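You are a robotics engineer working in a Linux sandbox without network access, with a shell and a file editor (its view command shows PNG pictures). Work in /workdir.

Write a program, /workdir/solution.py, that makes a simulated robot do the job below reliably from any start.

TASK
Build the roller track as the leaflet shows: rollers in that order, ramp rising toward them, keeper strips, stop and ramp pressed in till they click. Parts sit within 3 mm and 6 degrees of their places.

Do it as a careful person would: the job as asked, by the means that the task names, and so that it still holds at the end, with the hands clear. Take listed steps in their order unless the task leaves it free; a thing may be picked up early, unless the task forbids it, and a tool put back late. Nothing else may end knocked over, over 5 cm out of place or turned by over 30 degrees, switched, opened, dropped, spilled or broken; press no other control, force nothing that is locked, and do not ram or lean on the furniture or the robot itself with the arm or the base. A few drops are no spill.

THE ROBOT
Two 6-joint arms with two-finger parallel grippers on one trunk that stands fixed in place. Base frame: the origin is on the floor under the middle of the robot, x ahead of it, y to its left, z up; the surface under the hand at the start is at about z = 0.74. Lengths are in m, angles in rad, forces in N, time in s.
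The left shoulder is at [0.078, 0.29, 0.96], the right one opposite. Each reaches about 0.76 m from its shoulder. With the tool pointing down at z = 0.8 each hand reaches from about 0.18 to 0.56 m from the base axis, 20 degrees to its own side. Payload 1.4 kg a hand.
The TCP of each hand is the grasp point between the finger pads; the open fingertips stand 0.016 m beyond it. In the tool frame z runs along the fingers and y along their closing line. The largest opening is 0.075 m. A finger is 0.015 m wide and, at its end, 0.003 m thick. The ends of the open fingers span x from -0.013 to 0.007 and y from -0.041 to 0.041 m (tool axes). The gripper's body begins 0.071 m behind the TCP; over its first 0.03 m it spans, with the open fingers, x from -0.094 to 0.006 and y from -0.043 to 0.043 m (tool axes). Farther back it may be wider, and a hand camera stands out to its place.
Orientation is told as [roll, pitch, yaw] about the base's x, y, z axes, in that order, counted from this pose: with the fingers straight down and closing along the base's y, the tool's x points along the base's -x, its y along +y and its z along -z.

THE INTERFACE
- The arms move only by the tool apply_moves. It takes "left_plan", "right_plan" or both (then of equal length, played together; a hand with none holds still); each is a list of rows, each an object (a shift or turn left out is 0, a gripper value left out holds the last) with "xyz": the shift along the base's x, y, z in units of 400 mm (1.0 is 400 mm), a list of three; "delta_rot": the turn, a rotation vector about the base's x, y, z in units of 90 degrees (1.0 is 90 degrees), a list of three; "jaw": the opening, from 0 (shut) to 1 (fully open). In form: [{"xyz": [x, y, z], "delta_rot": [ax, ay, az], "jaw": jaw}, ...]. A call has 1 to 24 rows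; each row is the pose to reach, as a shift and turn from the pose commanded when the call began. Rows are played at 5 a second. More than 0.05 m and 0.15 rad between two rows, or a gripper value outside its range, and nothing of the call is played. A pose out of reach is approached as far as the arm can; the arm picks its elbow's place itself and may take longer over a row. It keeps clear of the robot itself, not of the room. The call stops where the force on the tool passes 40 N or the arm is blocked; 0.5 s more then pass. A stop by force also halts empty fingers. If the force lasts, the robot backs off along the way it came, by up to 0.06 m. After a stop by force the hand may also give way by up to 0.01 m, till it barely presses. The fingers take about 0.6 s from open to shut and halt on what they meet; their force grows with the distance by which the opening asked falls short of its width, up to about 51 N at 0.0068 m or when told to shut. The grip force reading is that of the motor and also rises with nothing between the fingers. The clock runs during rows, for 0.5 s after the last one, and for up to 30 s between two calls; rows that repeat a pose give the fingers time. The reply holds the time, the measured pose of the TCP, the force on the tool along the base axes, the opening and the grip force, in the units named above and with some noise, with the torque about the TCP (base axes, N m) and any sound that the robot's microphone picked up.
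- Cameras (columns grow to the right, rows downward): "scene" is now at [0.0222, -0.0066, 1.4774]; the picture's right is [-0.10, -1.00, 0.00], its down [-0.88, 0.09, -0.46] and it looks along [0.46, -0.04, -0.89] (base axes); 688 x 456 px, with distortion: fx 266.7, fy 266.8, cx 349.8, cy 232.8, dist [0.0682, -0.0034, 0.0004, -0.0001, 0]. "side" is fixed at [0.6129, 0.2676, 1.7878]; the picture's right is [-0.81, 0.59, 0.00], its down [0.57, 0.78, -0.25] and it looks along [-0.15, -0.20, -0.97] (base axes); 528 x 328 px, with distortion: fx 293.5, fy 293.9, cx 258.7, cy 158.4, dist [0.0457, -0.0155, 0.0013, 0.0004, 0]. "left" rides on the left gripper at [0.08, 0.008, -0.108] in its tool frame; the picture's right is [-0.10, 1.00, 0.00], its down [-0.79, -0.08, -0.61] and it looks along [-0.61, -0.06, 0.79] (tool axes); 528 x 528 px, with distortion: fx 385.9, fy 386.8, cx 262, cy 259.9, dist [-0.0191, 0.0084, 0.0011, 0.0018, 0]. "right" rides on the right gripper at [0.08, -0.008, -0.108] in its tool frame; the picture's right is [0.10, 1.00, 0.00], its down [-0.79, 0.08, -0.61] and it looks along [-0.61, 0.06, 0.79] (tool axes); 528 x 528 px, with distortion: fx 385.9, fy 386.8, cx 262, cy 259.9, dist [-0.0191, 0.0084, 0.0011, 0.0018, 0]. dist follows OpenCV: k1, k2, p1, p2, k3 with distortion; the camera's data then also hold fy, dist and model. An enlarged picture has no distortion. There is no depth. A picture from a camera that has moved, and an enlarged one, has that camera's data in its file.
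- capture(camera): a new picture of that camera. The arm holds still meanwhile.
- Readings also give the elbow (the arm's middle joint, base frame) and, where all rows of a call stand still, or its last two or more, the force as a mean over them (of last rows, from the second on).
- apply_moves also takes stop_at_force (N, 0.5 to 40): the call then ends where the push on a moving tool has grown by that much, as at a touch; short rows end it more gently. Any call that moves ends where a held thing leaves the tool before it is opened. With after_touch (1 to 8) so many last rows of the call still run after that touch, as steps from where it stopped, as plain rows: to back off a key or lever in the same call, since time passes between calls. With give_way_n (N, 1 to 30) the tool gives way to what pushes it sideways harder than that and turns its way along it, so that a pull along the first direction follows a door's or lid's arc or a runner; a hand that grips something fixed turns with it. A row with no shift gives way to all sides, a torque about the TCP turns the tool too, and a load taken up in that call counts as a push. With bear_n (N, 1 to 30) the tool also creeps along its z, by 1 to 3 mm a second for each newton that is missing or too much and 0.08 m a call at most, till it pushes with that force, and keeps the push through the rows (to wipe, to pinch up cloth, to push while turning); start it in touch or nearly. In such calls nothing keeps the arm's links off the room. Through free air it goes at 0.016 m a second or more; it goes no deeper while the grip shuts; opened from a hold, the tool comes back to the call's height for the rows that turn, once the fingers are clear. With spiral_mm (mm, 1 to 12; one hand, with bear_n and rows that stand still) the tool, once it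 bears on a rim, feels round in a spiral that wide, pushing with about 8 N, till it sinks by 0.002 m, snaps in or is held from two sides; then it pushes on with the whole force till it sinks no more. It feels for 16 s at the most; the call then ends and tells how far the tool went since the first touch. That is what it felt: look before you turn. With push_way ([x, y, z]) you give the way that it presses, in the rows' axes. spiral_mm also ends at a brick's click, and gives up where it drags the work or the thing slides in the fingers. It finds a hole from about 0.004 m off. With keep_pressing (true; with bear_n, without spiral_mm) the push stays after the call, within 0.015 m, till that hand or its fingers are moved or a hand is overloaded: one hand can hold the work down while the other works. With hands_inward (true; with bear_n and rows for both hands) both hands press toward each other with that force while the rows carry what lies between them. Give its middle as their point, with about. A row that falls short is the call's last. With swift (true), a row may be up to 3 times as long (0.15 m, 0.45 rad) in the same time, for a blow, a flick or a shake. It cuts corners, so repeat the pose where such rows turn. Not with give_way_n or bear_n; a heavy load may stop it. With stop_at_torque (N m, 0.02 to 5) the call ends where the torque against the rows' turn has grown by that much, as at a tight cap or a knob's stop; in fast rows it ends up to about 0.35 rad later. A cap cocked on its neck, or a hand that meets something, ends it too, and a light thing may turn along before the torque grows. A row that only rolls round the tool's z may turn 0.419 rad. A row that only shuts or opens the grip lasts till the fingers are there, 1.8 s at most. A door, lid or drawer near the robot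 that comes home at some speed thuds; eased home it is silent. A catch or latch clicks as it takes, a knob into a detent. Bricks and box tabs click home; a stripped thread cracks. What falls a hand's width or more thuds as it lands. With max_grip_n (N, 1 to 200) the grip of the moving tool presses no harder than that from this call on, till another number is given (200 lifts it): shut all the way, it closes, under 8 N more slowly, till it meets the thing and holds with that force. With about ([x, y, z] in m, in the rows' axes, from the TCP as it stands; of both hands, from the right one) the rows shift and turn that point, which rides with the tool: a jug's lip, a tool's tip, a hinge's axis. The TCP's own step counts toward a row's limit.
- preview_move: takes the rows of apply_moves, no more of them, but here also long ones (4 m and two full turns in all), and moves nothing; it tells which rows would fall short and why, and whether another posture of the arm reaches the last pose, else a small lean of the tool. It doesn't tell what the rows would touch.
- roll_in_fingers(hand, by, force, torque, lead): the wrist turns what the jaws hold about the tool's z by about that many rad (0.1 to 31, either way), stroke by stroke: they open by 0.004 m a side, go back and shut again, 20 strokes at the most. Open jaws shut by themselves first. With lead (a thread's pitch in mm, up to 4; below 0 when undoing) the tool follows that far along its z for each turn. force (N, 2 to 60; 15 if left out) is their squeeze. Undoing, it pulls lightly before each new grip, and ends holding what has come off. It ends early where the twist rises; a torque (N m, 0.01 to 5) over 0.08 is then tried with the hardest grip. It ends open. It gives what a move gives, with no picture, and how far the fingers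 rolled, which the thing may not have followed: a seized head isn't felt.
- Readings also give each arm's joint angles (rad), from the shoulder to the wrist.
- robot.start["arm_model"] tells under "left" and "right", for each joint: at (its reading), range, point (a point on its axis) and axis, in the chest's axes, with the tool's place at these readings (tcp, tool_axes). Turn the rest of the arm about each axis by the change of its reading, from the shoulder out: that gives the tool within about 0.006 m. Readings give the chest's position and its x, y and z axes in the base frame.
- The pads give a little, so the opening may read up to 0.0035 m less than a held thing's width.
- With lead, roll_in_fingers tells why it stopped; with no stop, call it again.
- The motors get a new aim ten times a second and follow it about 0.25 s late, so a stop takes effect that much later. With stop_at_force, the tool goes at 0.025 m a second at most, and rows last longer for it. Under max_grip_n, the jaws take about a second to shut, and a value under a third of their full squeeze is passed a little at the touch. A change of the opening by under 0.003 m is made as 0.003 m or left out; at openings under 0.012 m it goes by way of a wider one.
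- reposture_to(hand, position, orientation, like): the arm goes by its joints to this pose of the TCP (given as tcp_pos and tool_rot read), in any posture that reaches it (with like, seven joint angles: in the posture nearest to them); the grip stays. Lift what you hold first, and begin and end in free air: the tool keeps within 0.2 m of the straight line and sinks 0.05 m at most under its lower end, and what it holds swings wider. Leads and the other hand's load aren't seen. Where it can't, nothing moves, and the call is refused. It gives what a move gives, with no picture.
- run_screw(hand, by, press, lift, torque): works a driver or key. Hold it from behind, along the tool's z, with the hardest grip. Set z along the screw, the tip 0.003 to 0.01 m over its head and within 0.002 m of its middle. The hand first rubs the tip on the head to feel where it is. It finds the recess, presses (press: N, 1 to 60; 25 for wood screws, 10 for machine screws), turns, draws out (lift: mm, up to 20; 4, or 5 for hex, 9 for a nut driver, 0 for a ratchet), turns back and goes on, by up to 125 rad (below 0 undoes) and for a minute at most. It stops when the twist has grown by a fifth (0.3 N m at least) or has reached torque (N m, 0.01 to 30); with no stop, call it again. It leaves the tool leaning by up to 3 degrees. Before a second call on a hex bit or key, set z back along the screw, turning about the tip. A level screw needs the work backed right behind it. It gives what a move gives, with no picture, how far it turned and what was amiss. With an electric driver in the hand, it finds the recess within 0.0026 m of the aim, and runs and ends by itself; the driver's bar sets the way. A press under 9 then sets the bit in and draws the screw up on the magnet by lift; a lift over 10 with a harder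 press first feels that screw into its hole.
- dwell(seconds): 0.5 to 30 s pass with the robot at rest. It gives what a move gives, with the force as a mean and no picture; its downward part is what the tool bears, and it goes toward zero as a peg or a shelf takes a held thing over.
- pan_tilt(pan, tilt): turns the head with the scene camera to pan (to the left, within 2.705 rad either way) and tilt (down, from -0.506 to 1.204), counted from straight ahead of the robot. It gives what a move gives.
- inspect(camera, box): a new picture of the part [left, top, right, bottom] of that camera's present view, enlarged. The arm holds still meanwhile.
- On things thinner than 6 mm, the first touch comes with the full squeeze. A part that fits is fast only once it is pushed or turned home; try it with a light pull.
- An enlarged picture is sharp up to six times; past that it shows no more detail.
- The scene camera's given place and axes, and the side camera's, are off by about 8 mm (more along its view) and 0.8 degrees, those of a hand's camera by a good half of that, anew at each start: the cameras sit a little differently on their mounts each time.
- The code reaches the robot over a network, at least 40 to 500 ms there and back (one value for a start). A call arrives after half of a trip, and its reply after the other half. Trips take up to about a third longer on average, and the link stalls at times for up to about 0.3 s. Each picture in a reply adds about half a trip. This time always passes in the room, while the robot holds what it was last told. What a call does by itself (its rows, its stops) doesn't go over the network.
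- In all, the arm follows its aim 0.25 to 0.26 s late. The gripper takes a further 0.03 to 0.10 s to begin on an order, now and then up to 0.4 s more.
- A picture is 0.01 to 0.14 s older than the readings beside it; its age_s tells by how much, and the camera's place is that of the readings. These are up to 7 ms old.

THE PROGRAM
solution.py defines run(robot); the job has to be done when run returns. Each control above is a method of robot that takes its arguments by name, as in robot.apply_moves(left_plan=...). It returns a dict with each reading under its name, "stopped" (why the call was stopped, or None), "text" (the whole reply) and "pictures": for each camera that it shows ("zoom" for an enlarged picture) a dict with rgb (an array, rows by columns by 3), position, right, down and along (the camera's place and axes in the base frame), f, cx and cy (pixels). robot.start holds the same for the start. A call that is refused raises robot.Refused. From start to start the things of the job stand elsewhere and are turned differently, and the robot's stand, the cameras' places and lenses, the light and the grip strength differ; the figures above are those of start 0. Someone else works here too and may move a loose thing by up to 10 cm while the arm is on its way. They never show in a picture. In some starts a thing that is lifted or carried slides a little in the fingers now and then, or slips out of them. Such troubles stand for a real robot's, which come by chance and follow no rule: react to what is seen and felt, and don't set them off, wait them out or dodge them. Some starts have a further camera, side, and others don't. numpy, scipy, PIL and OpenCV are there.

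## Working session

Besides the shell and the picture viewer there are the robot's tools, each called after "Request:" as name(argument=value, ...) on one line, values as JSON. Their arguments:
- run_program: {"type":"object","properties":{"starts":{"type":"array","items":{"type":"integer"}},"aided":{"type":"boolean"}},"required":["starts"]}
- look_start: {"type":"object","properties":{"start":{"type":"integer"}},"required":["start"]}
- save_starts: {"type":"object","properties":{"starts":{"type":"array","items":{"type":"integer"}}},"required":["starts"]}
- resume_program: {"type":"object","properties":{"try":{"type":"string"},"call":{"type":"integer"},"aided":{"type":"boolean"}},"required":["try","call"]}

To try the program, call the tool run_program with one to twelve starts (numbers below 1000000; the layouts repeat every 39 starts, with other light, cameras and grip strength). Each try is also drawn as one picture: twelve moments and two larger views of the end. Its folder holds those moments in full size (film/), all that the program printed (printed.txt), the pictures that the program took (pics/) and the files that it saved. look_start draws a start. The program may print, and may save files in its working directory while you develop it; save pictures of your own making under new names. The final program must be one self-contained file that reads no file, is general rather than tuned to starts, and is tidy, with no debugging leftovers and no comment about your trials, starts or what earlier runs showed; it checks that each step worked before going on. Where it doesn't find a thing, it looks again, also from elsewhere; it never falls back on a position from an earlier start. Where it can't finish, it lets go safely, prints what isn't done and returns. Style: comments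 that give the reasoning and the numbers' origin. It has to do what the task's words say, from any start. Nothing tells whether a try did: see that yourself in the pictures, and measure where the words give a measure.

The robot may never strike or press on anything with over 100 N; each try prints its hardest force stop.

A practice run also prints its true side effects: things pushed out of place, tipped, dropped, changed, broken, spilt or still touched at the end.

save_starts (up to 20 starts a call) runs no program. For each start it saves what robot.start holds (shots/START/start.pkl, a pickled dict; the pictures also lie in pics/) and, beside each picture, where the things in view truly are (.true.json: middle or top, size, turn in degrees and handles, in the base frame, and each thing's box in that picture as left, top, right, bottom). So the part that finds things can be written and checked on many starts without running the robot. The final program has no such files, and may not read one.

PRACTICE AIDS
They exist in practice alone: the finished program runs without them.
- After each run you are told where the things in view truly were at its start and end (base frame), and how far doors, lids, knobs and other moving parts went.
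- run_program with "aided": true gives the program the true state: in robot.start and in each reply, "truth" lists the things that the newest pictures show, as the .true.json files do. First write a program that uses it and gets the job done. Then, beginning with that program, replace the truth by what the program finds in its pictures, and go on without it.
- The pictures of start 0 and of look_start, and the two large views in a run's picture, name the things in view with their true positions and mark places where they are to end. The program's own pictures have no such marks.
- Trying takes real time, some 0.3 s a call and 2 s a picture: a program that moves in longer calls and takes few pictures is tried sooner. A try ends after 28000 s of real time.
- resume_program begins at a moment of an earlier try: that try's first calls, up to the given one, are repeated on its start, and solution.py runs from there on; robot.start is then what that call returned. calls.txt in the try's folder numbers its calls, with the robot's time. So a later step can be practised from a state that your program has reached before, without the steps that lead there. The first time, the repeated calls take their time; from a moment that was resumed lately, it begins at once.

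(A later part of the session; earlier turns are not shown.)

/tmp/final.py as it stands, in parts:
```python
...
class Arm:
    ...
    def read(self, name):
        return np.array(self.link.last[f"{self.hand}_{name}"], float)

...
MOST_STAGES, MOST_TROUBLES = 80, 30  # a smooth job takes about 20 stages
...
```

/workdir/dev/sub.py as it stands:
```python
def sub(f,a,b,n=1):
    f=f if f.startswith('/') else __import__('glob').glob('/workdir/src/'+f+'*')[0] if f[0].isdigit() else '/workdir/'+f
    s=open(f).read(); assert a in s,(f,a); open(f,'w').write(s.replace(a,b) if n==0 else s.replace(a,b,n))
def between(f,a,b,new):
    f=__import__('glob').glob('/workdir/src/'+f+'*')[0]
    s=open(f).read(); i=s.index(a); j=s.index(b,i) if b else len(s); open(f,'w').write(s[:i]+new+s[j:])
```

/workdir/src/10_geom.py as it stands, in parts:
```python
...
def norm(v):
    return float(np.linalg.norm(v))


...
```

Request:
run_program(starts=[1001,1002,1003,1004,1005,1006,1007,1008,1009,1010])

```text
start 1001: the program ran to its end; ended at 1422 s after 777 calls; force stops 0; side effects: none; picture: runs/051_start1001/film.png
truly, at the start (base frame, m): track channel middle [0.413, 0.009, 0.756], turned -90.0 degrees; plain roller middle [0.306, 0.385, 0.763], turned 0.0 degrees; brake roller middle [0.372, -0.285, 0.763], turned 0.0 degrees; plain roller middle [0.437, 0.385, 0.763], turned 0.0 degrees; plain roller middle [0.504, 0.385, 0.763], turned 0.0 degrees; brake roller middle [0.503, -0.285, 0.763], turned 0.0 degrees; plain roller middle [0.437, -0.285, 0.763], turned 0.0 degrees; plain roller middle [0.305, -0.285, 0.763], turned 0.0 degrees; entry roller middle [0.371, 0.385, 0.763], turned 0.0 degrees; keeper strip middle [0.606, 0.283, 0.745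], turned 83.0 degrees; keeper strip middle [0.323, 0.328, 0.745], turned 0.0 degrees; keeper strip middle [0.307, 0.029, 0.745], turned -67.0 degrees; keeper strip middle [0.582, -0.033, 0.748], turned -128.0 degrees; carton stop middle [0.296, -0.197, 0.751], turned 159.0 degrees; entry ramp middle [0.288, 0.485, 0.755], turned 59.0 degrees
truly, at the end (base frame, m): track channel middle [0.412, 0.009, 0.756], turned -90.0 degrees; plain roller middle [0.411, 0.191, 0.765], turned -89.0 degrees; brake roller middle [0.412, -0.016, 0.765], turned 90.0 degrees; plain roller middle [0.412, 0.087, 0.765], turned -89.0 degrees; plain roller middle [0.412, 0.035, 0.765], turned -90.0 degrees; brake roller middle [0.411, 0.139, 0.765], turned 89.0 degrees; plain roller middle [0.413, -0.068, 0.765], turned 91.0 degrees; plain roller middle [0.413, -0.121, 0.765], turned 90.0 degrees; entry roller middle [0.413, -0.173, 0.765], turned -90.0 degrees; keeper strip middle [0.385, -0.095, 0.762], turned 90.0 degrees; keeper strip middle [0.44, 0.113, 0.762], turned 90.0 degrees; keeper strip middle [0.441, -0.094, 0.762], turned -90.0 degrees; keeper strip middle [0.384, 0.113, 0.762], turned 90.0 degrees; carton stop middle [0.411, 0.234, 0.778], turned -90.0 degrees; entry ramp middle [0.414, -0.213, 0.764], turned -90.0 degrees
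The roller track is built.

start 1002: the program ran to its end; ended at 1389 s after 710 calls; force stops 0; side effects: none; picture: runs/051_start1002/film.png
truly, at the start (base frame, m): track channel middle [0.395, 0.0, 0.756], turned -90.0 degrees; plain roller middle [0.306, 0.335, 0.763], turned 0.0 degrees; brake roller middle [0.372, -0.335, 0.763], turned 0.0 degrees; plain roller middle [0.437, 0.335, 0.763], turned 0.0 degrees; plain roller middle [0.504, 0.335, 0.763], turned 0.0 degrees; brake roller middle [0.503, -0.335, 0.763], turned 0.0 degrees; plain roller middle [0.437, -0.335, 0.763], turned 0.0 degrees; plain roller middle [0.305, -0.335, 0.763], turned 0.0 degrees; entry roller middle [0.371, 0.335, 0.763], turned 0.0 degrees; keeper strip middle [0.491, 0.135, 0.763], turned -90.0 degrees; keeper strip middle [0.575, 0.11, 0.747], turned 79.0 degrees; keeper strip middle [0.461, -0.187, 0.747], turned 88.0 degrees; keeper strip middle [0.538, -0.135, 0.763], turned -90.0 degrees; carton stop middle [0.286, -0.048, 0.751], turned -154.0 degrees; entry ramp middle [0.249, 0.235, 0.755], turned 65.0 degrees
truly, at the end (base frame, m): track channel middle [0.394, 0.0, 0.756], turned -90.0 degrees; plain roller middle [0.394, 0.182, 0.765], turned -90.0 degrees; brake roller middle [0.394, -0.026, 0.765], turned 90.0 degrees; plain roller middle [0.394, 0.078, 0.765], turned -90.0 degrees; plain roller middle [0.394, 0.025, 0.765], turned -90.0 degrees; brake roller middle [0.394, 0.13, 0.765], turned 90.0 degrees; plain roller middle [0.394, -0.13, 0.765], turned 90.0 degrees; plain roller middle [0.394, -0.078, 0.765], turned 90.0 degrees; entry roller middle [0.394, -0.182, 0.765], turned -90.0 degrees; keeper strip middle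 [0.422, 0.104, 0.762], turned -90.0 degrees; keeper strip middle [0.366, -0.104, 0.762], turned 90.0 degrees; keeper strip middle [0.366, 0.104, 0.762], turned -90.0 degrees; keeper strip middle [0.422, -0.104, 0.762], turned 90.0 degrees; carton stop middle [0.394, 0.225, 0.778], turned -90.0 degrees; entry ramp middle [0.394, -0.222, 0.764], turned -90.0 degrees
The roller track is built.

start 1003: the program ran to its end; ended at 1643 s after 850 calls; force stops 0; side effects: none; picture: runs/051_start1003/film.png
truly, at the start (base frame, m): track channel middle [0.395, 0.05, 0.756], turned -90.0 degrees; plain roller middle [0.306, 0.385, 0.763], turned 0.0 degrees; brake roller middle [0.372, -0.285, 0.763], turned 0.0 degrees; plain roller middle [0.437, 0.385, 0.763], turned 0.0 degrees; plain roller middle [0.504, 0.385, 0.763], turned 0.0 degrees; brake roller middle [0.503, -0.285, 0.763], turned 0.0 degrees; plain roller middle [0.437, -0.285, 0.763], turned 0.0 degrees; plain roller middle [0.305, -0.285, 0.763], turned 0.0 degrees; entry roller middle [0.371, 0.385, 0.763], turned 0.0 degrees; keeper strip middle [0.597, 0.338, 0.745], turned 98.0 degrees; keeper strip middle [0.539, 0.185, 0.763], turned -90.0 degrees; keeper strip middle [0.283, -0.002, 0.745], turned 91.0 degrees; keeper strip middle [0.514, -0.044, 0.756], turned -121.0 degrees; carton stop middle [0.337, -0.432, 0.751], turned -83.0 degrees; entry ramp middle [0.251, 0.223, 0.755], turned 97.0 degrees
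truly, at the end (base frame, m): track channel middle [0.394, 0.05, 0.756], turned -90.0 degrees; plain roller middle [0.394, 0.232, 0.765], turned -90.0 degrees; brake roller middle [0.394, 0.024, 0.765], turned 90.0 degrees; plain roller middle [0.394, 0.076, 0.765], turned -91.0 degrees; plain roller middle [0.394, 0.128, 0.765], turned -90.0 degrees; brake roller middle [0.394, 0.18, 0.765], turned 90.0 degrees; plain roller middle [0.394, -0.08, 0.765], turned 90.0 degrees; plain roller middle [0.394, -0.028, 0.765], turned 90.0 degrees; entry roller middle [0.394, -0.132, 0.765], turned -90.0 degrees; keeper strip middle [0.422, -0.054, 0.762], turned -90.0 degrees; keeper strip middle [0.422, 0.154, 0.762], turned 90.0 degrees; keeper strip middle [0.366, 0.154, 0.762], turned -90.0 degrees; keeper strip middle [0.366, -0.054, 0.762], turned -90.0 degrees; carton stop middle [0.394, 0.275, 0.778], turned 90.0 degrees; entry ramp middle [0.394, -0.172, 0.764], turned -90.0 degrees
The roller track is built.

start 1004: the program ran to its end; ended at 1529 s after 792 calls; force stops 0; side effects: none; picture: runs/051_start1004/film.png
truly, at the start (base frame, m): track channel middle [0.492, -0.151, 0.756], turned -83.0 degrees; plain roller middle [0.406, 0.235, 0.763], turned 0.0 degrees; brake roller middle [0.472, -0.435, 0.763], turned 0.0 degrees; plain roller middle [0.537, 0.235, 0.763], turned 0.0 degrees; plain roller middle [0.604, 0.235, 0.763], turned 0.0 degrees; brake roller middle [0.603, -0.435, 0.763], turned 0.0 degrees; plain roller middle [0.537, -0.435, 0.763], turned 0.0 degrees; plain roller middle [0.405, -0.435, 0.763], turned 0.0 degrees; entry roller middle [0.471, 0.235, 0.763], turned 0.0 degrees; keeper strip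 middle [0.309, 0.126, 0.745], turned -100.0 degrees; keeper strip middle [0.539, 0.183, 0.747], turned -176.0 degrees; keeper strip middle [0.59, -0.235, 0.763], turned -90.0 degrees; keeper strip middle [0.638, -0.235, 0.763], turned -90.0 degrees; carton stop middle [0.33, -0.292, 0.751], turned 177.0 degrees; entry ramp middle [0.598, -0.097, 0.755], turned -176.0 degrees
truly, at the end (base frame, m): track channel middle [0.491, -0.151, 0.756], turned -83.0 degrees; plain roller middle [0.467, 0.029, 0.765], turned -83.0 degrees; brake roller middle [0.494, -0.176, 0.765], turned -82.0 degrees; plain roller middle [0.481, -0.073, 0.765], turned -82.0 degrees; plain roller middle [0.5, -0.228, 0.765], turned -82.0 degrees; brake roller middle [0.473, -0.022, 0.765], turned 97.0 degrees; plain roller middle [0.507, -0.279, 0.765], turned -83.0 degrees; plain roller middle [0.487, -0.125, 0.765], turned -83.0 degrees; entry roller middle [0.514, -0.331, 0.765], turned -82.0 degrees; keeper strip middle [0.505, -0.044, 0.762], turned -83.0 degrees; keeper strip middle [0.449, -0.051, 0.762], turned 98.0 degrees; keeper strip middle [0.532, -0.25, 0.762], turned 97.0 degrees; keeper strip middle [0.476, -0.257, 0.762], turned -83.0 degrees; carton stop middle [0.462, 0.072, 0.778], turned -83.0 degrees; entry ramp middle [0.52, -0.371, 0.764], turned -83.0 degrees
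The roller track is built.

start 1005: the program ran to its end; ended at 1528 s after 745 calls; force stops 0; side effects: none; picture: runs/051_start1005/film.png
truly, at the start (base frame, m): track channel middle [0.433, -0.003, 0.756], turned -92.0 degrees; plain roller middle [0.356, 0.335, 0.763], turned 0.0 degrees; brake roller middle [0.422, -0.335, 0.763], turned 0.0 degrees; plain roller middle [0.487, 0.335, 0.763], turned 0.0 degrees; plain roller middle [0.554, 0.335, 0.763], turned 0.0 degrees; brake roller middle [0.553, -0.335, 0.763], turned 0.0 degrees; plain roller middle [0.487, -0.335, 0.763], turned 0.0 degrees; plain roller middle [0.355, -0.335, 0.763], turned 0.0 degrees; entry roller middle [0.421, 0.335, 0.763], turned 0.0 degrees; keeper strip middle [0.541, 0.135, 0.763], turned -90.0 degrees; keeper strip middle [0.678, -0.05, 0.745], turned -93.0 degrees; keeper strip middle [0.548, -0.101, 0.763], turned -110.0 degrees; keeper strip middle [0.565, -0.447, 0.745], turned 156.0 degrees; carton stop middle [0.653, -0.225, 0.751], turned 169.0 degrees; entry ramp middle [0.305, 0.031, 0.755], turned 72.0 degrees
truly, at the end (base frame, m): track channel middle [0.434, -0.003, 0.756], turned -92.0 degrees; plain roller middle [0.439, 0.179, 0.765], turned -92.0 degrees; brake roller middle [0.433, -0.028, 0.765], turned 88.0 degrees; plain roller middle [0.435, 0.023, 0.765], turned -91.0 degrees; plain roller middle [0.436, 0.075, 0.765], turned -92.0 degrees; brake roller middle [0.437, 0.127, 0.765], turned 88.0 degrees; plain roller middle [0.43, -0.133, 0.765], turned 89.0 degrees; plain roller middle [0.431, -0.081, 0.765], turned 88.0 degrees; entry roller middle [0.428, -0.185, 0.765], turned -91.0 degrees; keeper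 strip middle [0.409, 0.102, 0.762], turned 88.0 degrees; keeper strip middle [0.403, -0.105, 0.762], turned -92.0 degrees; keeper strip middle [0.459, -0.107, 0.762], turned -92.0 degrees; keeper strip middle [0.465, 0.1, 0.762], turned 88.0 degrees; carton stop middle [0.441, 0.222, 0.778], turned -92.0 degrees; entry ramp middle [0.427, -0.224, 0.764], turned -92.0 degrees
The roller track is built.

start 1006: the program ran to its end; ended at 1594 s after 799 calls; force stops 0; side effects: none; picture: runs/051_start1006/film.png
truly, at the start (base frame, m): track channel middle [0.395, -0.122, 0.756], turned -89.0 degrees; plain roller middle [0.306, 0.235, 0.763], turned 0.0 degrees; brake roller middle [0.372, -0.435, 0.763], turned 0.0 degrees; plain roller middle [0.437, 0.235, 0.763], turned 0.0 degrees; plain roller middle [0.504, 0.235, 0.763], turned 0.0 degrees; brake roller middle [0.503, -0.435, 0.763], turned 0.0 degrees; plain roller middle [0.437, -0.435, 0.763], turned 0.0 degrees; plain roller middle [0.305, -0.435, 0.763], turned 0.0 degrees; entry roller middle [0.371, 0.235, 0.763], turned 0.0 degrees; keeper strip middle [0.461, -0.111, 0.759], turned -87.0 degrees; keeper strip middle [0.525, 0.073, 0.763], turned -89.0 degrees; keeper strip middle [0.279, -0.262, 0.745], turned -69.0 degrees; keeper strip middle [0.575, -0.339, 0.747], turned 93.0 degrees; carton stop middle [0.619, -0.113, 0.751], turned -28.0 degrees; entry ramp middle [0.249, 0.008, 0.755], turned 132.0 degrees
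truly, at the end (base frame, m): track channel middle [0.395, -0.122, 0.756], turned -89.0 degrees; plain roller middle [0.394, -0.096, 0.765], turned -89.0 degrees; brake roller middle [0.395, -0.148, 0.765], turned 91.0 degrees; plain roller middle [0.392, 0.06, 0.765], turned -89.0 degrees; plain roller middle [0.393, -0.044, 0.765], turned -89.0 degrees; brake roller middle [0.392, 0.009, 0.765], turned 90.0 degrees; plain roller middle [0.396, -0.252, 0.765], turned -89.0 degrees; plain roller middle [0.396, -0.2, 0.765], turned 91.0 degrees; entry roller middle [0.397, -0.304, 0.765], turned -89.0 degrees; keeper strip middle [0.424, -0.225, 0.762], turned 91.0 degrees; keeper strip middle [0.365, -0.018, 0.762], turned -89.0 degrees; keeper strip middle [0.368, -0.226, 0.762], turned -89.0 degrees; keeper strip middle [0.421, -0.017, 0.762], turned 91.0 degrees; carton stop middle [0.391, 0.103, 0.778], turned -89.0 degrees; entry ramp middle [0.398, -0.344, 0.764], turned -89.0 degrees
The roller track is built.

start 1007: the program ran to its end; ended at 1837 s after 940 calls; force stops 0; side effects: none; picture: runs/051_start1007/film.png
truly, at the start (base frame, m): track channel middle [0.465, -0.082, 0.756], turned -95.0 degrees; plain roller middle [0.406, 0.235, 0.763], turned 0.0 degrees; brake roller middle [0.472, -0.435, 0.763], turned 0.0 degrees; plain roller middle [0.537, 0.235, 0.763], turned 0.0 degrees; plain roller middle [0.604, 0.235, 0.763], turned 0.0 degrees; brake roller middle [0.603, -0.435, 0.763], turned 0.0 degrees; plain roller middle [0.537, -0.435, 0.763], turned 0.0 degrees; plain roller middle [0.405, -0.435, 0.763], turned 0.0 degrees; entry roller middle [0.471, 0.235, 0.763], turned 0.0 degrees; keeper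 strip middle [0.557, -0.012, 0.747], turned -88.0 degrees; keeper strip middle [0.709, 0.12, 0.745], turned -98.0 degrees; keeper strip middle [0.628, -0.26, 0.763], turned 69.0 degrees; keeper strip middle [0.717, -0.225, 0.745], turned 79.0 degrees; carton stop middle [0.346, 0.012, 0.751], turned 20.0 degrees; entry ramp middle [0.35, 0.326, 0.755], turned 159.0 degrees
truly, at the end (base frame, m): track channel middle [0.465, -0.082, 0.756], turned -95.0 degrees; plain roller middle [0.48, 0.099, 0.765], turned -95.0 degrees; brake roller middle [0.463, -0.107, 0.765], turned 85.0 degrees; plain roller middle [0.467, -0.056, 0.765], turned -94.0 degrees; plain roller middle [0.471, -0.004, 0.765], turned -94.0 degrees; brake roller middle [0.475, 0.048, 0.765], turned 85.0 degrees; plain roller middle [0.454, -0.211, 0.765], turned -95.0 degrees; plain roller middle [0.458, -0.159, 0.765], turned 86.0 degrees; entry roller middle [0.45, -0.263, 0.765], turned -95.0 degrees; keeper strip middle [0.446, 0.024, 0.762], turned 85.0 degrees; keeper strip middle [0.501, 0.019, 0.762], turned -95.0 degrees; keeper strip middle [0.429, -0.183, 0.762], turned 85.0 degrees; keeper strip middle [0.485, -0.187, 0.762], turned 85.0 degrees; carton stop middle [0.483, 0.143, 0.778], turned -95.0 degrees; entry ramp middle [0.447, -0.303, 0.764], turned -95.0 degrees
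The roller track is built.

start 1008: the program ran to its end; ended at 1669 s after 802 calls; force stops 0; side effects: none; picture: runs/051_start1008/film.png
truly, at the start (base frame, m): track channel middle [0.372, -0.066, 0.756], turned -91.0 degrees; plain roller middle [0.306, 0.285, 0.763], turned 0.0 degrees; brake roller middle [0.372, -0.385, 0.763], turned 0.0 degrees; plain roller middle [0.437, 0.285, 0.763], turned 0.0 degrees; plain roller middle [0.504, 0.285, 0.763], turned 0.0 degrees; brake roller middle [0.503, -0.385, 0.763], turned 0.0 degrees; plain roller middle [0.437, -0.385, 0.763], turned 0.0 degrees; plain roller middle [0.305, -0.385, 0.763], turned 0.0 degrees; entry roller middle [0.371, 0.285, 0.763], turned 0.0 degrees; keeper strip middle [0.643, 0.081, 0.745], turned -89.0 degrees; keeper strip middle [0.46, 0.034, 0.747], turned -94.0 degrees; keeper strip middle [0.536, -0.207, 0.749], turned -9.0 degrees; keeper strip middle [0.239, -0.105, 0.745], turned -94.0 degrees; carton stop middle [0.367, -0.491, 0.751], turned -165.0 degrees; entry ramp middle [0.24, 0.37, 0.755], turned 158.0 degrees
truly, at the end (base frame, m): track channel middle [0.371, -0.066, 0.756], turned -91.0 degrees; plain roller middle [0.373, 0.116, 0.765], turned -91.0 degrees; brake roller middle [0.372, 0.063, 0.765], turned 89.0 degrees; plain roller middle [0.37, -0.041, 0.765], turned -90.0 degrees; plain roller middle [0.371, 0.011, 0.765], turned -91.0 degrees; brake roller middle [0.37, -0.092, 0.765], turned 89.0 degrees; plain roller middle [0.369, -0.145, 0.765], turned 89.0 degrees; plain roller middle [0.369, -0.197, 0.765], turned 89.0 degrees; entry roller middle [0.368, -0.248, 0.765], turned -91.0 degrees; keeper strip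 middle [0.4, 0.037, 0.762], turned 89.0 degrees; keeper strip middle [0.341, -0.17, 0.762], turned -91.0 degrees; keeper strip middle [0.344, 0.038, 0.762], turned 89.0 degrees; keeper strip middle [0.397, -0.17, 0.762], turned 89.0 degrees; carton stop middle [0.373, 0.159, 0.778], turned -91.0 degrees; entry ramp middle [0.368, -0.288, 0.764], turned -91.0 degrees
The roller track is built.

start 1009: the program ran to its end; ended at 2249 s after 1111 calls; force stops 0; side effects: none; picture: runs/051_start1009/film.png
truly, at the start (base frame, m): track channel middle [0.516, -0.056, 0.756], turned -89.0 degrees; plain roller middle [0.406, 0.285, 0.763], turned 0.0 degrees; brake roller middle [0.472, -0.385, 0.763], turned 0.0 degrees; plain roller middle [0.537, 0.285, 0.763], turned 0.0 degrees; plain roller middle [0.604, 0.285, 0.763], turned 0.0 degrees; brake roller middle [0.603, -0.385, 0.763], turned 0.0 degrees; plain roller middle [0.537, -0.385, 0.763], turned 0.0 degrees; plain roller middle [0.405, -0.385, 0.763], turned 0.0 degrees; entry roller middle [0.471, 0.285, 0.763], turned 0.0 degrees; keeper strip middle [0.375, 0.083, 0.745], turned -37.0 degrees; keeper strip middle [0.691, 0.073, 0.745], turned 86.0 degrees; keeper strip middle [0.719, -0.215, 0.745], turned -82.0 degrees; keeper strip middle [0.503, -0.518, 0.745], turned -150.0 degrees; carton stop middle [0.396, -0.259, 0.751], turned 12.0 degrees; entry ramp middle [0.396, -0.093, 0.755], turned 162.0 degrees
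truly, at the end (base frame, m): track channel middle [0.515, -0.056, 0.756], turned -89.0 degrees; plain roller middle [0.514, 0.125, 0.765], turned -89.0 degrees; brake roller middle [0.516, -0.082, 0.765], turned 91.0 degrees; plain roller middle [0.515, -0.03, 0.765], turned -89.0 degrees; plain roller middle [0.515, 0.022, 0.765], turned -89.0 degrees; brake roller middle [0.514, 0.074, 0.765], turned 91.0 degrees; plain roller middle [0.517, -0.186, 0.765], turned -89.0 degrees; plain roller middle [0.517, -0.134, 0.765], turned 91.0 degrees; entry roller middle [0.518, -0.238, 0.765], turned -90.0 degrees; keeper strip middle [0.489, -0.16, 0.762], turned 91.0 degrees; keeper strip middle [0.545, -0.16, 0.762], turned 91.0 degrees; keeper strip middle [0.542, 0.048, 0.762], turned -89.0 degrees; keeper strip middle [0.486, 0.047, 0.762], turned -89.0 degrees; carton stop middle [0.513, 0.169, 0.778], turned -89.0 degrees; entry ramp middle [0.518, -0.278, 0.764], turned -89.0 degrees
The roller track is built.

start 1010: the program ran to its end; ended at 1442 s after 796 calls; force stops 0; side effects: none; picture: runs/051_start1010/film.png
truly, at the start (base frame, m): track channel middle [0.438, -0.11, 0.756], turned -98.0 degrees; plain roller middle [0.356, 0.185, 0.763], turned 0.0 degrees; brake roller middle [0.422, -0.485, 0.763], turned 0.0 degrees; plain roller middle [0.487, 0.185, 0.763], turned 0.0 degrees; plain roller middle [0.554, 0.185, 0.763], turned 0.0 degrees; brake roller middle [0.553, -0.485, 0.763], turned 0.0 degrees; plain roller middle [0.487, -0.485, 0.763], turned 0.0 degrees; plain roller middle [0.355, -0.485, 0.763], turned 0.0 degrees; entry roller middle [0.421, 0.185, 0.763], turned 0.0 degrees; keeper strip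 middle [0.541, -0.015, 0.763], turned -90.0 degrees; keeper strip middle [0.667, 0.1, 0.745], turned -93.0 degrees; keeper strip middle [0.303, -0.141, 0.745], turned 98.0 degrees; keeper strip middle [0.629, -0.333, 0.747], turned 94.0 degrees; carton stop middle [0.629, -0.149, 0.751], turned -179.0 degrees; entry ramp middle [0.298, 0.062, 0.755], turned 25.0 degrees
truly, at the end (base frame, m): track channel middle [0.437, -0.109, 0.756], turned -97.0 degrees; plain roller middle [0.44, -0.084, 0.765], turned -97.0 degrees; brake roller middle [0.433, -0.135, 0.765], turned 82.0 degrees; plain roller middle [0.46, 0.071, 0.765], turned -97.0 degrees; plain roller middle [0.447, -0.032, 0.765], turned -97.0 degrees; brake roller middle [0.454, 0.02, 0.765], turned 82.0 degrees; plain roller middle [0.427, -0.187, 0.765], turned 82.0 degrees; plain roller middle [0.42, -0.238, 0.765], turned -98.0 degrees; entry roller middle [0.413, -0.29, 0.765], turned -97.0 degrees; keeper strip middle [0.451, -0.216, 0.762], turned -97.0 degrees; keeper strip middle [0.423, -0.003, 0.762], turned 83.0 degrees; keeper strip middle [0.396, -0.209, 0.762], turned 83.0 degrees; keeper strip middle [0.478, -0.01, 0.762], turned 83.0 degrees; carton stop middle [0.466, 0.114, 0.778], turned -98.0 degrees; entry ramp middle [0.408, -0.329, 0.764], turned -97.0 degrees
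The roller track is built.
```

```bash
cd /workdir; ls runs/051_start1001 runs/051_start1001/film | head -40; head -5 runs/051_start1001/calls.txt; for d in runs/051_*; do echo "$d: $(grep -c . $d/calls.txt) calls; $(grep -i -o -E 'thud|left the tool|snap|click|pop\b|blocked' $d/calls.txt | sort | uniq -c | tr '\n' ' ')"; done
```

```text
runs/051_start1001:
calls.txt
film
film.png
pics
printed.txt
solution.py

runs/051_start1001/film:
00_0s.png
01_55s.png
02_114s.png
03_184s.png
04_272s.png
05_422s.png
06_582s.png
07_722s.png
08_889s.png
09_1099s.png
10_1275s.png
11_1422s.png
1 1.3 s pan_tilt
2 2.4 s apply_moves
3 7.3 s apply_moves
4 8.1 s apply_moves
5 9.2 s apply_moves
runs/051_start1001: 777 calls; 
runs/051_start1002: 710 calls; 
runs/051_start1003: 850 calls; 
runs/051_start1004: 792 calls; 
runs/051_start1005: 745 calls; 
runs/051_start1006: 799 calls; 
runs/051_start1007: 940 calls; 
runs/051_start1008: 802 calls; 
runs/051_start1009: 1111 calls; 
runs/051_start1010: 796 calls; 
```

View /workdir/runs/051_start1009/film.png

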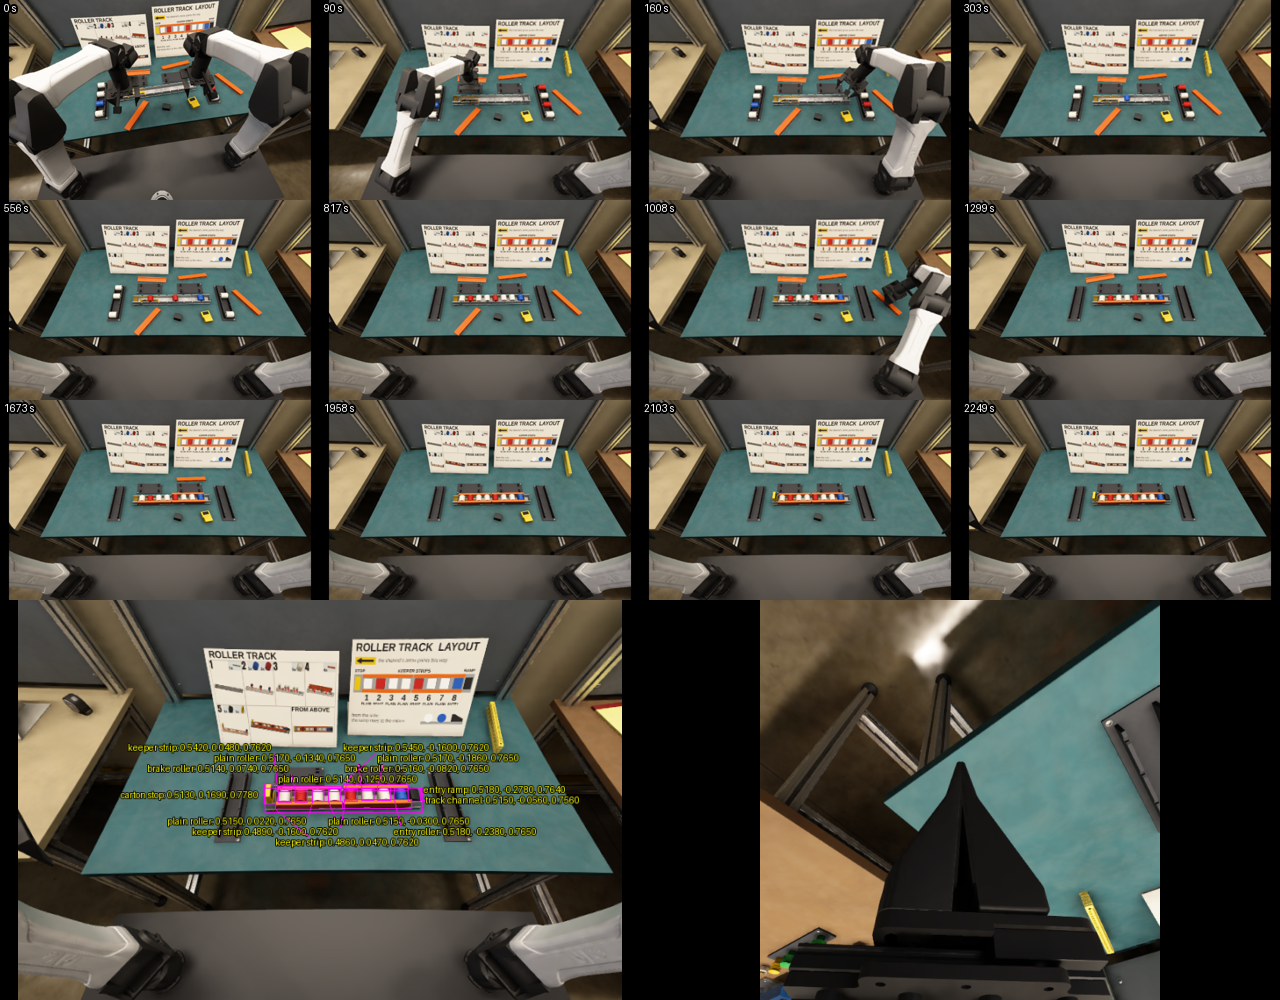

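```bash
cd /workdir; cat runs/051_*/calls.txt | sed -E 's/^[0-9]+ [0-9.]+ s //' | sort | uniq -c | sort -rn | head -20; cat > dev/ends.py <<'EOF'
# ends.py FILE: lines "START: <the 'truly, at the end' text>" -> worst offset from the seats
import re,sys,numpy as np
N=(np.arange(8)-3.5)*52
seats={'plain roller':[(N[k],0,765) for k in (0,2,3,5,6)],'brake roller':[(N[k],0,765) for k in (1,4)],'entry roller':[(N[7],0,765)],
 'keeper strip':[(x,y,762) for x in (-103.5,103.5) for y in (-28,28)],'carton stop':[(-225,0,778)],'entry ramp':[(222,0,764)]}
for l in open(sys.argv[1]):
    if ':' not in l: continue
    it=[(m[0].strip(),np.array(eval(m[1]))*1000,float(m[2])) for m in re.findall(r'([a-z ]+) middle (\[.*?\]), turned (-?[\d.]+)',l)]
    c,a=it[0][1],it[0][2]
    best=None
    for da in np.arange(-.5,.51,.05):   # the channel's turn is told in whole degrees
        r=np.radians(a+da); R=np.array([[np.cos(r),np.sin(r)],[-np.sin(r),np.cos(r)]]); used=set(); w=0; wa=0
        for n,p,t in it[1:]:
            q=np.r_[R@(p-c)[:2],p[2]]; d=[np.linalg.norm(q-s) for s in seats[n]]; used.add((n,int(np.argmin(d)))); w=max(w,min(d))
            m=360 if 'ramp' in n else 180; wa=max(wa,abs((t-a+m/2)%m-m/2))
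        if best is None or w<best[0]: best=(w,wa,len(used))
    print(l.split(':')[0],'worst %.1f mm, %.0f deg, %d of 14 seats filled'%best)
EOF
cat > /tmp/e51.txt <<'EOF'
1001: track channel middle [0.412, 0.009, 0.756], turned -90.0 degrees; plain roller middle [0.411, 0.191, 0.765], turned -89.0 degrees; brake roller middle [0.412, -0.016, 0.765], turned 90.0 degrees; plain roller middle [0.412, 0.087, 0.765], turned -89.0 degrees; plain roller middle [0.412, 0.035, 0.765], turned -90.0 degrees; brake roller middle [0.411, 0.139, 0.765], turned 89.0 degrees; plain roller middle [0.413, -0.068, 0.765], turned 91.0 degrees; plain roller middle [0.413, -0.121, 0.765], turned 90.0 degrees; entry roller middle [0.413, -0.173, 0.765], turned -90.0 degrees; keeper strip middle [0.385, -0.095, 0.762], turned 90.0 degrees; keeper strip middle [0.44, 0.113, 0.762], turned 90.0 degrees; keeper strip middle [0.441, -0.094, 0.762], turned -90.0 degrees; keeper strip middle [0.384, 0.113, 0.762], turned 90.0 degrees; carton stop middle [0.411, 0.234, 0.778], turned -90.0 degrees; entry ramp middle [0.414, -0.213, 0.764], turned -90.0 degrees
1002: track channel middle [0.394, 0.0, 0.756], turned -90.0 degrees; plain roller middle [0.394, 0.182, 0.765], turned -90.0 degrees; brake roller middle [0.394, -0.026, 0.765], turned 90.0 degrees; plain roller middle [0.394, 0.078, 0.765], turned -90.0 degrees; plain roller middle [0.394, 0.025, 0.765], turned -90.0 degrees; brake roller middle [0.394, 0.13, 0.765], turned 90.0 degrees; plain roller middle [0.394, -0.13, 0.765], turned 90.0 degrees; plain roller middle [0.394, -0.078, 0.765], turned 90.0 degrees; entry roller middle [0.394, -0.182, 0.765], turned -90.0 degrees; keeper strip middle [0.422, 0.104, 0.762], turned -90.0 degrees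; keeper strip middle [0.366, -0.104, 0.762], turned 90.0 degrees; keeper strip middle [0.366, 0.104, 0.762], turned -90.0 degrees; keeper strip middle [0.422, -0.104, 0.762], turned 90.0 degrees; carton stop middle [0.394, 0.225, 0.778], turned -90.0 degrees; entry ramp middle [0.394, -0.222, 0.764], turned -90.0 degrees
1003: track channel middle [0.394, 0.05, 0.756], turned -90.0 degrees; plain roller middle [0.394, 0.232, 0.765], turned -90.0 degrees; brake roller middle [0.394, 0.024, 0.765], turned 90.0 degrees; plain roller middle [0.394, 0.076, 0.765], turned -91.0 degrees; plain roller middle [0.394, 0.128, 0.765], turned -90.0 degrees; brake roller middle [0.394, 0.18, 0.765], turned 90.0 degrees; plain roller middle [0.394, -0.08, 0.765], turned 90.0 degrees; plain roller middle [0.394, -0.028, 0.765], turned 90.0 degrees; entry roller middle [0.394, -0.132, 0.765], turned -90.0 degrees; keeper strip middle [0.422, -0.054, 0.762], turned -90.0 degrees; keeper strip middle [0.422, 0.154, 0.762], turned 90.0 degrees; keeper strip middle [0.366, 0.154, 0.762], turned -90.0 degrees; keeper strip middle [0.366, -0.054, 0.762], turned -90.0 degrees; carton stop middle [0.394, 0.275, 0.778], turned 90.0 degrees; entry ramp middle [0.394, -0.172, 0.764], turned -90.0 degrees
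1004: track channel middle [0.491, -0.151, 0.756], turned -83.0 degrees; plain roller middle [0.467, 0.029, 0.765], turned -83.0 degrees; brake roller middle [0.494, -0.176, 0.765], turned -82.0 degrees; plain roller middle [0.481, -0.073, 0.765], turned -82.0 degrees; plain roller middle [0.5, -0.228, 0.765], turned -82.0 degrees; brake roller middle [0.473, -0.022, 0.765], turned 97.0 degrees; plain roller middle [0.507, -0.279, 0.765], turned -83.0 degrees; plain roller middle [0.487, -0.125, 0.765], turned -83.0 degrees; entry roller middle [0.514, -0.331, 0.765], turned -82.0 degrees; keeper strip middle [0.505, -0.044, 0.762], turned -83.0 degrees; keeper strip middle [0.449, -0.051, 0.762], turned 98.0 degrees; keeper strip middle [0.532, -0.25, 0.762], turned 97.0 degrees; keeper strip middle [0.476, -0.257, 0.762], turned -83.0 degrees; carton stop middle [0.462, 0.072, 0.778], turned -83.0 degrees; entry ramp middle [0.52, -0.371, 0.764], turned -83.0 degrees
1005: track channel middle [0.434, -0.003, 0.756], turned -92.0 degrees; plain roller middle [0.439, 0.179, 0.765], turned -92.0 degrees; brake roller middle [0.433, -0.028, 0.765], turned 88.0 degrees; plain roller middle [0.435, 0.023, 0.765], turned -91.0 degrees; plain roller middle [0.436, 0.075, 0.765], turned -92.0 degrees; brake roller middle [0.437, 0.127, 0.765], turned 88.0 degrees; plain roller middle [0.43, -0.133, 0.765], turned 89.0 degrees; plain roller middle [0.431, -0.081, 0.765], turned 88.0 degrees; entry roller middle [0.428, -0.185, 0.765], turned -91.0 degrees; keeper strip middle [0.409, 0.102, 0.762], turned 88.0 degrees; keeper strip middle [0.403, -0.105, 0.762], turned -92.0 degrees; keeper strip middle [0.459, -0.107, 0.762], turned -92.0 degrees; keeper strip middle [0.465, 0.1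, 0.762], turned 88.0 degrees; carton stop middle [0.441, 0.222, 0.778], turned -92.0 degrees; entry ramp middle [0.427, -0.224, 0.764], turned -92.0 degrees
1006: track channel middle [0.395, -0.122, 0.756], turned -89.0 degrees; plain roller middle [0.394, -0.096, 0.765], turned -89.0 degrees; brake roller middle [0.395, -0.148, 0.765], turned 91.0 degrees; plain roller middle [0.392, 0.06, 0.765], turned -89.0 degrees; plain roller middle [0.393, -0.044, 0.765], turned -89.0 degrees; brake roller middle [0.392, 0.009, 0.765], turned 90.0 degrees; plain roller middle [0.396, -0.252, 0.765], turned -89.0 degrees; plain roller middle [0.396, -0.2, 0.765], turned 91.0 degrees; entry roller middle [0.397, -0.304, 0.765], turned -89.0 degrees; keeper strip middle [0.424, -0.225, 0.762], turned 91.0 degrees; keeper strip middle [0.365, -0.018, 0.762], turned -89.0 degrees; keeper strip middle [0.368, -0.226, 0.762], turned -89.0 degrees; keeper strip middle [0.421, -0.017, 0.762], turned 91.0 degrees; carton stop middle [0.391, 0.103, 0.778], turned -89.0 degrees; entry ramp middle [0.398, -0.344, 0.764], turned -89.0 degrees
1007: track channel middle [0.465, -0.082, 0.756], turned -95.0 degrees; plain roller middle [0.48, 0.099, 0.765], turned -95.0 degrees; brake roller middle [0.463, -0.107, 0.765], turned 85.0 degrees; plain roller middle [0.467, -0.056, 0.765], turned -94.0 degrees; plain roller middle [0.471, -0.004, 0.765], turned -94.0 degrees; brake roller middle [0.475, 0.048, 0.765], turned 85.0 degrees; plain roller middle [0.454, -0.211, 0.765], turned -95.0 degrees; plain roller middle [0.458, -0.159, 0.765], turned 86.0 degrees; entry roller middle [0.45, -0.263, 0.765], turned -95.0 degrees; keeper strip middle [0.446, 0.024, 0.762], turned 85.0 degrees; keeper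 strip middle [0.501, 0.019, 0.762], turned -95.0 degrees; keeper strip middle [0.429, -0.183, 0.762], turned 85.0 degrees; keeper strip middle [0.485, -0.187, 0.762], turned 85.0 degrees; carton stop middle [0.483, 0.143, 0.778], turned -95.0 degrees; entry ramp middle [0.447, -0.303, 0.764], turned -95.0 degrees
1008: track channel middle [0.371, -0.066, 0.756], turned -91.0 degrees; plain roller middle [0.373, 0.116, 0.765], turned -91.0 degrees; brake roller middle [0.372, 0.063, 0.765], turned 89.0 degrees; plain roller middle [0.37, -0.041, 0.765], turned -90.0 degrees; plain roller middle [0.371, 0.011, 0.765], turned -91.0 degrees; brake roller middle [0.37, -0.092, 0.765], turned 89.0 degrees; plain roller middle [0.369, -0.145, 0.765], turned 89.0 degrees; plain roller middle [0.369, -0.197, 0.765], turned 89.0 degrees; entry roller middle [0.368, -0.248, 0.765], turned -91.0 degrees; keeper strip middle [0.4, 0.037, 0.762], turned 89.0 degrees; keeper strip middle [0.341, -0.17, 0.762], turned -91.0 degrees; keeper strip middle [0.344, 0.038, 0.762], turned 89.0 degrees; keeper strip middle [0.397, -0.17, 0.762], turned 89.0 degrees; carton stop middle [0.373, 0.159, 0.778], turned -91.0 degrees; entry ramp middle [0.368, -0.288, 0.764], turned -91.0 degrees
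1009: track channel middle [0.515, -0.056, 0.756], turned -89.0 degrees; plain roller middle [0.514, 0.125, 0.765], turned -89.0 degrees; brake roller middle [0.516, -0.082, 0.765], turned 91.0 degrees; plain roller middle [0.515, -0.03, 0.765], turned -89.0 degrees; plain roller middle [0.515, 0.022, 0.765], turned -89.0 degrees; brake roller middle [0.514, 0.074, 0.765], turned 91.0 degrees; plain roller middle [0.517, -0.186, 0.765], turned -89.0 degrees; plain roller middle [0.517, -0.134, 0.765], turned 91.0 degrees; entry roller middle [0.518, -0.238, 0.765], turned -90.0 degrees; keeper strip middle [0.489, -0.16, 0.762], turned 91.0 degrees; keeper strip middle [0.545, -0.16, 0.762], turned 91.0 degrees; keeper strip middle [0.542, 0.048, 0.762], turned -89.0 degrees; keeper strip middle [0.486, 0.047, 0.762], turned -89.0 degrees; carton stop middle [0.513, 0.169, 0.778], turned -89.0 degrees; entry ramp middle [0.518, -0.278, 0.764], turned -89.0 degrees
1010: track channel middle [0.437, -0.109, 0.756], turned -97.0 degrees; plain roller middle [0.44, -0.084, 0.765], turned -97.0 degrees; brake roller middle [0.433, -0.135, 0.765], turned 82.0 degrees; plain roller middle [0.46, 0.071, 0.765], turned -97.0 degrees; plain roller middle [0.447, -0.032, 0.765], turned -97.0 degrees; brake roller middle [0.454, 0.02, 0.765], turned 82.0 degrees; plain roller middle [0.427, -0.187, 0.765], turned 82.0 degrees; plain roller middle [0.42, -0.238, 0.765], turned -98.0 degrees; entry roller middle [0.413, -0.29, 0.765], turned -97.0 degrees; keeper strip middle [0.451, -0.216, 0.762], turned -97.0 degrees; keeper strip middle [0.423, -0.003, 0.762], turned 83.0 degrees; keeper strip middle [0.396, -0.209, 0.762], turned 83.0 degrees; keeper strip middle [0.478, -0.01,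 0.762], turned 83.0 degrees; carton stop middle [0.466, 0.114, 0.778], turned -98.0 degrees; entry ramp middle [0.408, -0.329, 0.764], turned -97.0 degrees
EOF
python3 dev/ends.py /tmp/e51.txt; for d in runs/051_*; do echo "$d scene pics: $(ls $d/pics | grep -c 'scene.png')"; done
```

```text
   6310 apply_moves
   1319 capture
    679 inspect
     10 pan_tilt
      4 reposture_to
1001 worst 1.1 mm, 1 deg, 14 of 14 seats filled
1002 worst 1.0 mm, 0 deg, 14 of 14 seats filled
1003 worst 0.5 mm, 1 deg, 14 of 14 seats filled
1004 worst 1.3 mm, 1 deg, 14 of 14 seats filled
1005 worst 1.0 mm, 1 deg, 14 of 14 seats filled
1006 worst 1.3 mm, 1 deg, 14 of 14 seats filled
1007 worst 1.0 mm, 1 deg, 14 of 14 seats filled
1008 worst 1.6 mm, 1 deg, 14 of 14 seats filled
1009 worst 1.3 mm, 1 deg, 14 of 14 seats filled
1010 worst 0.9 mm, 1 deg, 14 of 14 seats filled
runs/051_start1001 scene pics: 8
runs/051_start1002 scene pics: 8
runs/051_start1003 scene pics: 11
runs/051_start1004 scene pics: 8
runs/051_start1005 scene pics: 9
runs/051_start1006 scene pics: 10
runs/051_start1007 scene pics: 15
runs/051_start1008 scene pics: 9
runs/051_start1009 scene pics: 19
runs/051_start1010 scene pics: 10
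```

```bash
cd /workdir; grep -n -A8 'except SETBACKS as trouble' src/90_job.py | head -30; cat dev/x_run.py; cat dev/build.sh
```

```text
144:            except SETBACKS as trouble:
145-                note("TROUBLE", trouble if isinstance(trouble, Trouble) else traceback.format_exc())
146-                troubles, upset = troubles + (6 if isinstance(trouble, Lost) else 1), True
147-                if troubles > MOST_TROUBLES:
148-                    raise
149-
150-    def leave(self):
151-        """Hands empty and clear of the work."""
152-        with suppress(Trouble):
--
168:    except SETBACKS as trouble:
169-        print("Gave up:", trouble)
170-    finally:
171-        job.leave()
172-    undone = job.undone()
173-    print("Not done: " + ", ".join(kind.name for kind, _ in undone) if undone else "The roller track is built.")
_run=run
def run(robot):
    t0=time.time(); c=Counter(robot)
    try: _run(c)
    except Exception: note(traceback.format_exc()); print('CRASH')
    finally: print('troubles',sum(n.startswith('TROUBLE') for n in NOTES),'real %.0f cpu %.0f'%(time.time()-t0,time.process_time())); dump()
#!/bin/bash
# build.sh [experiment.py]: src/* (+ experiment, which may redefine run) -> solution.py
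cd /workdir; cat src/*.py > solution.py
for f in "$@"; do printf '\n\n' >> solution.py; cat $f >> solution.py; done
python3 -c "import ast;ast.parse(open('solution.py').read())"
```

```bash
cd /workdir; python3 - <<'EOF'
exec(open('/workdir/dev/sub.py').read())
sub('90','''                if troubles > MOST_TROUBLES:
                    raise
''','''                if troubles > MOST_TROUBLES:
                    raise
                print("Setback:", trouble)
''')
EOF
python3 dev/final.py dev/old/clean_b.py; dev/build.sh dev/dbg.py dev/x_run.py
```

```text
UNUSED _
UNUSED local next_stop arm
3120 lines; 0 over 120, longest 120
```

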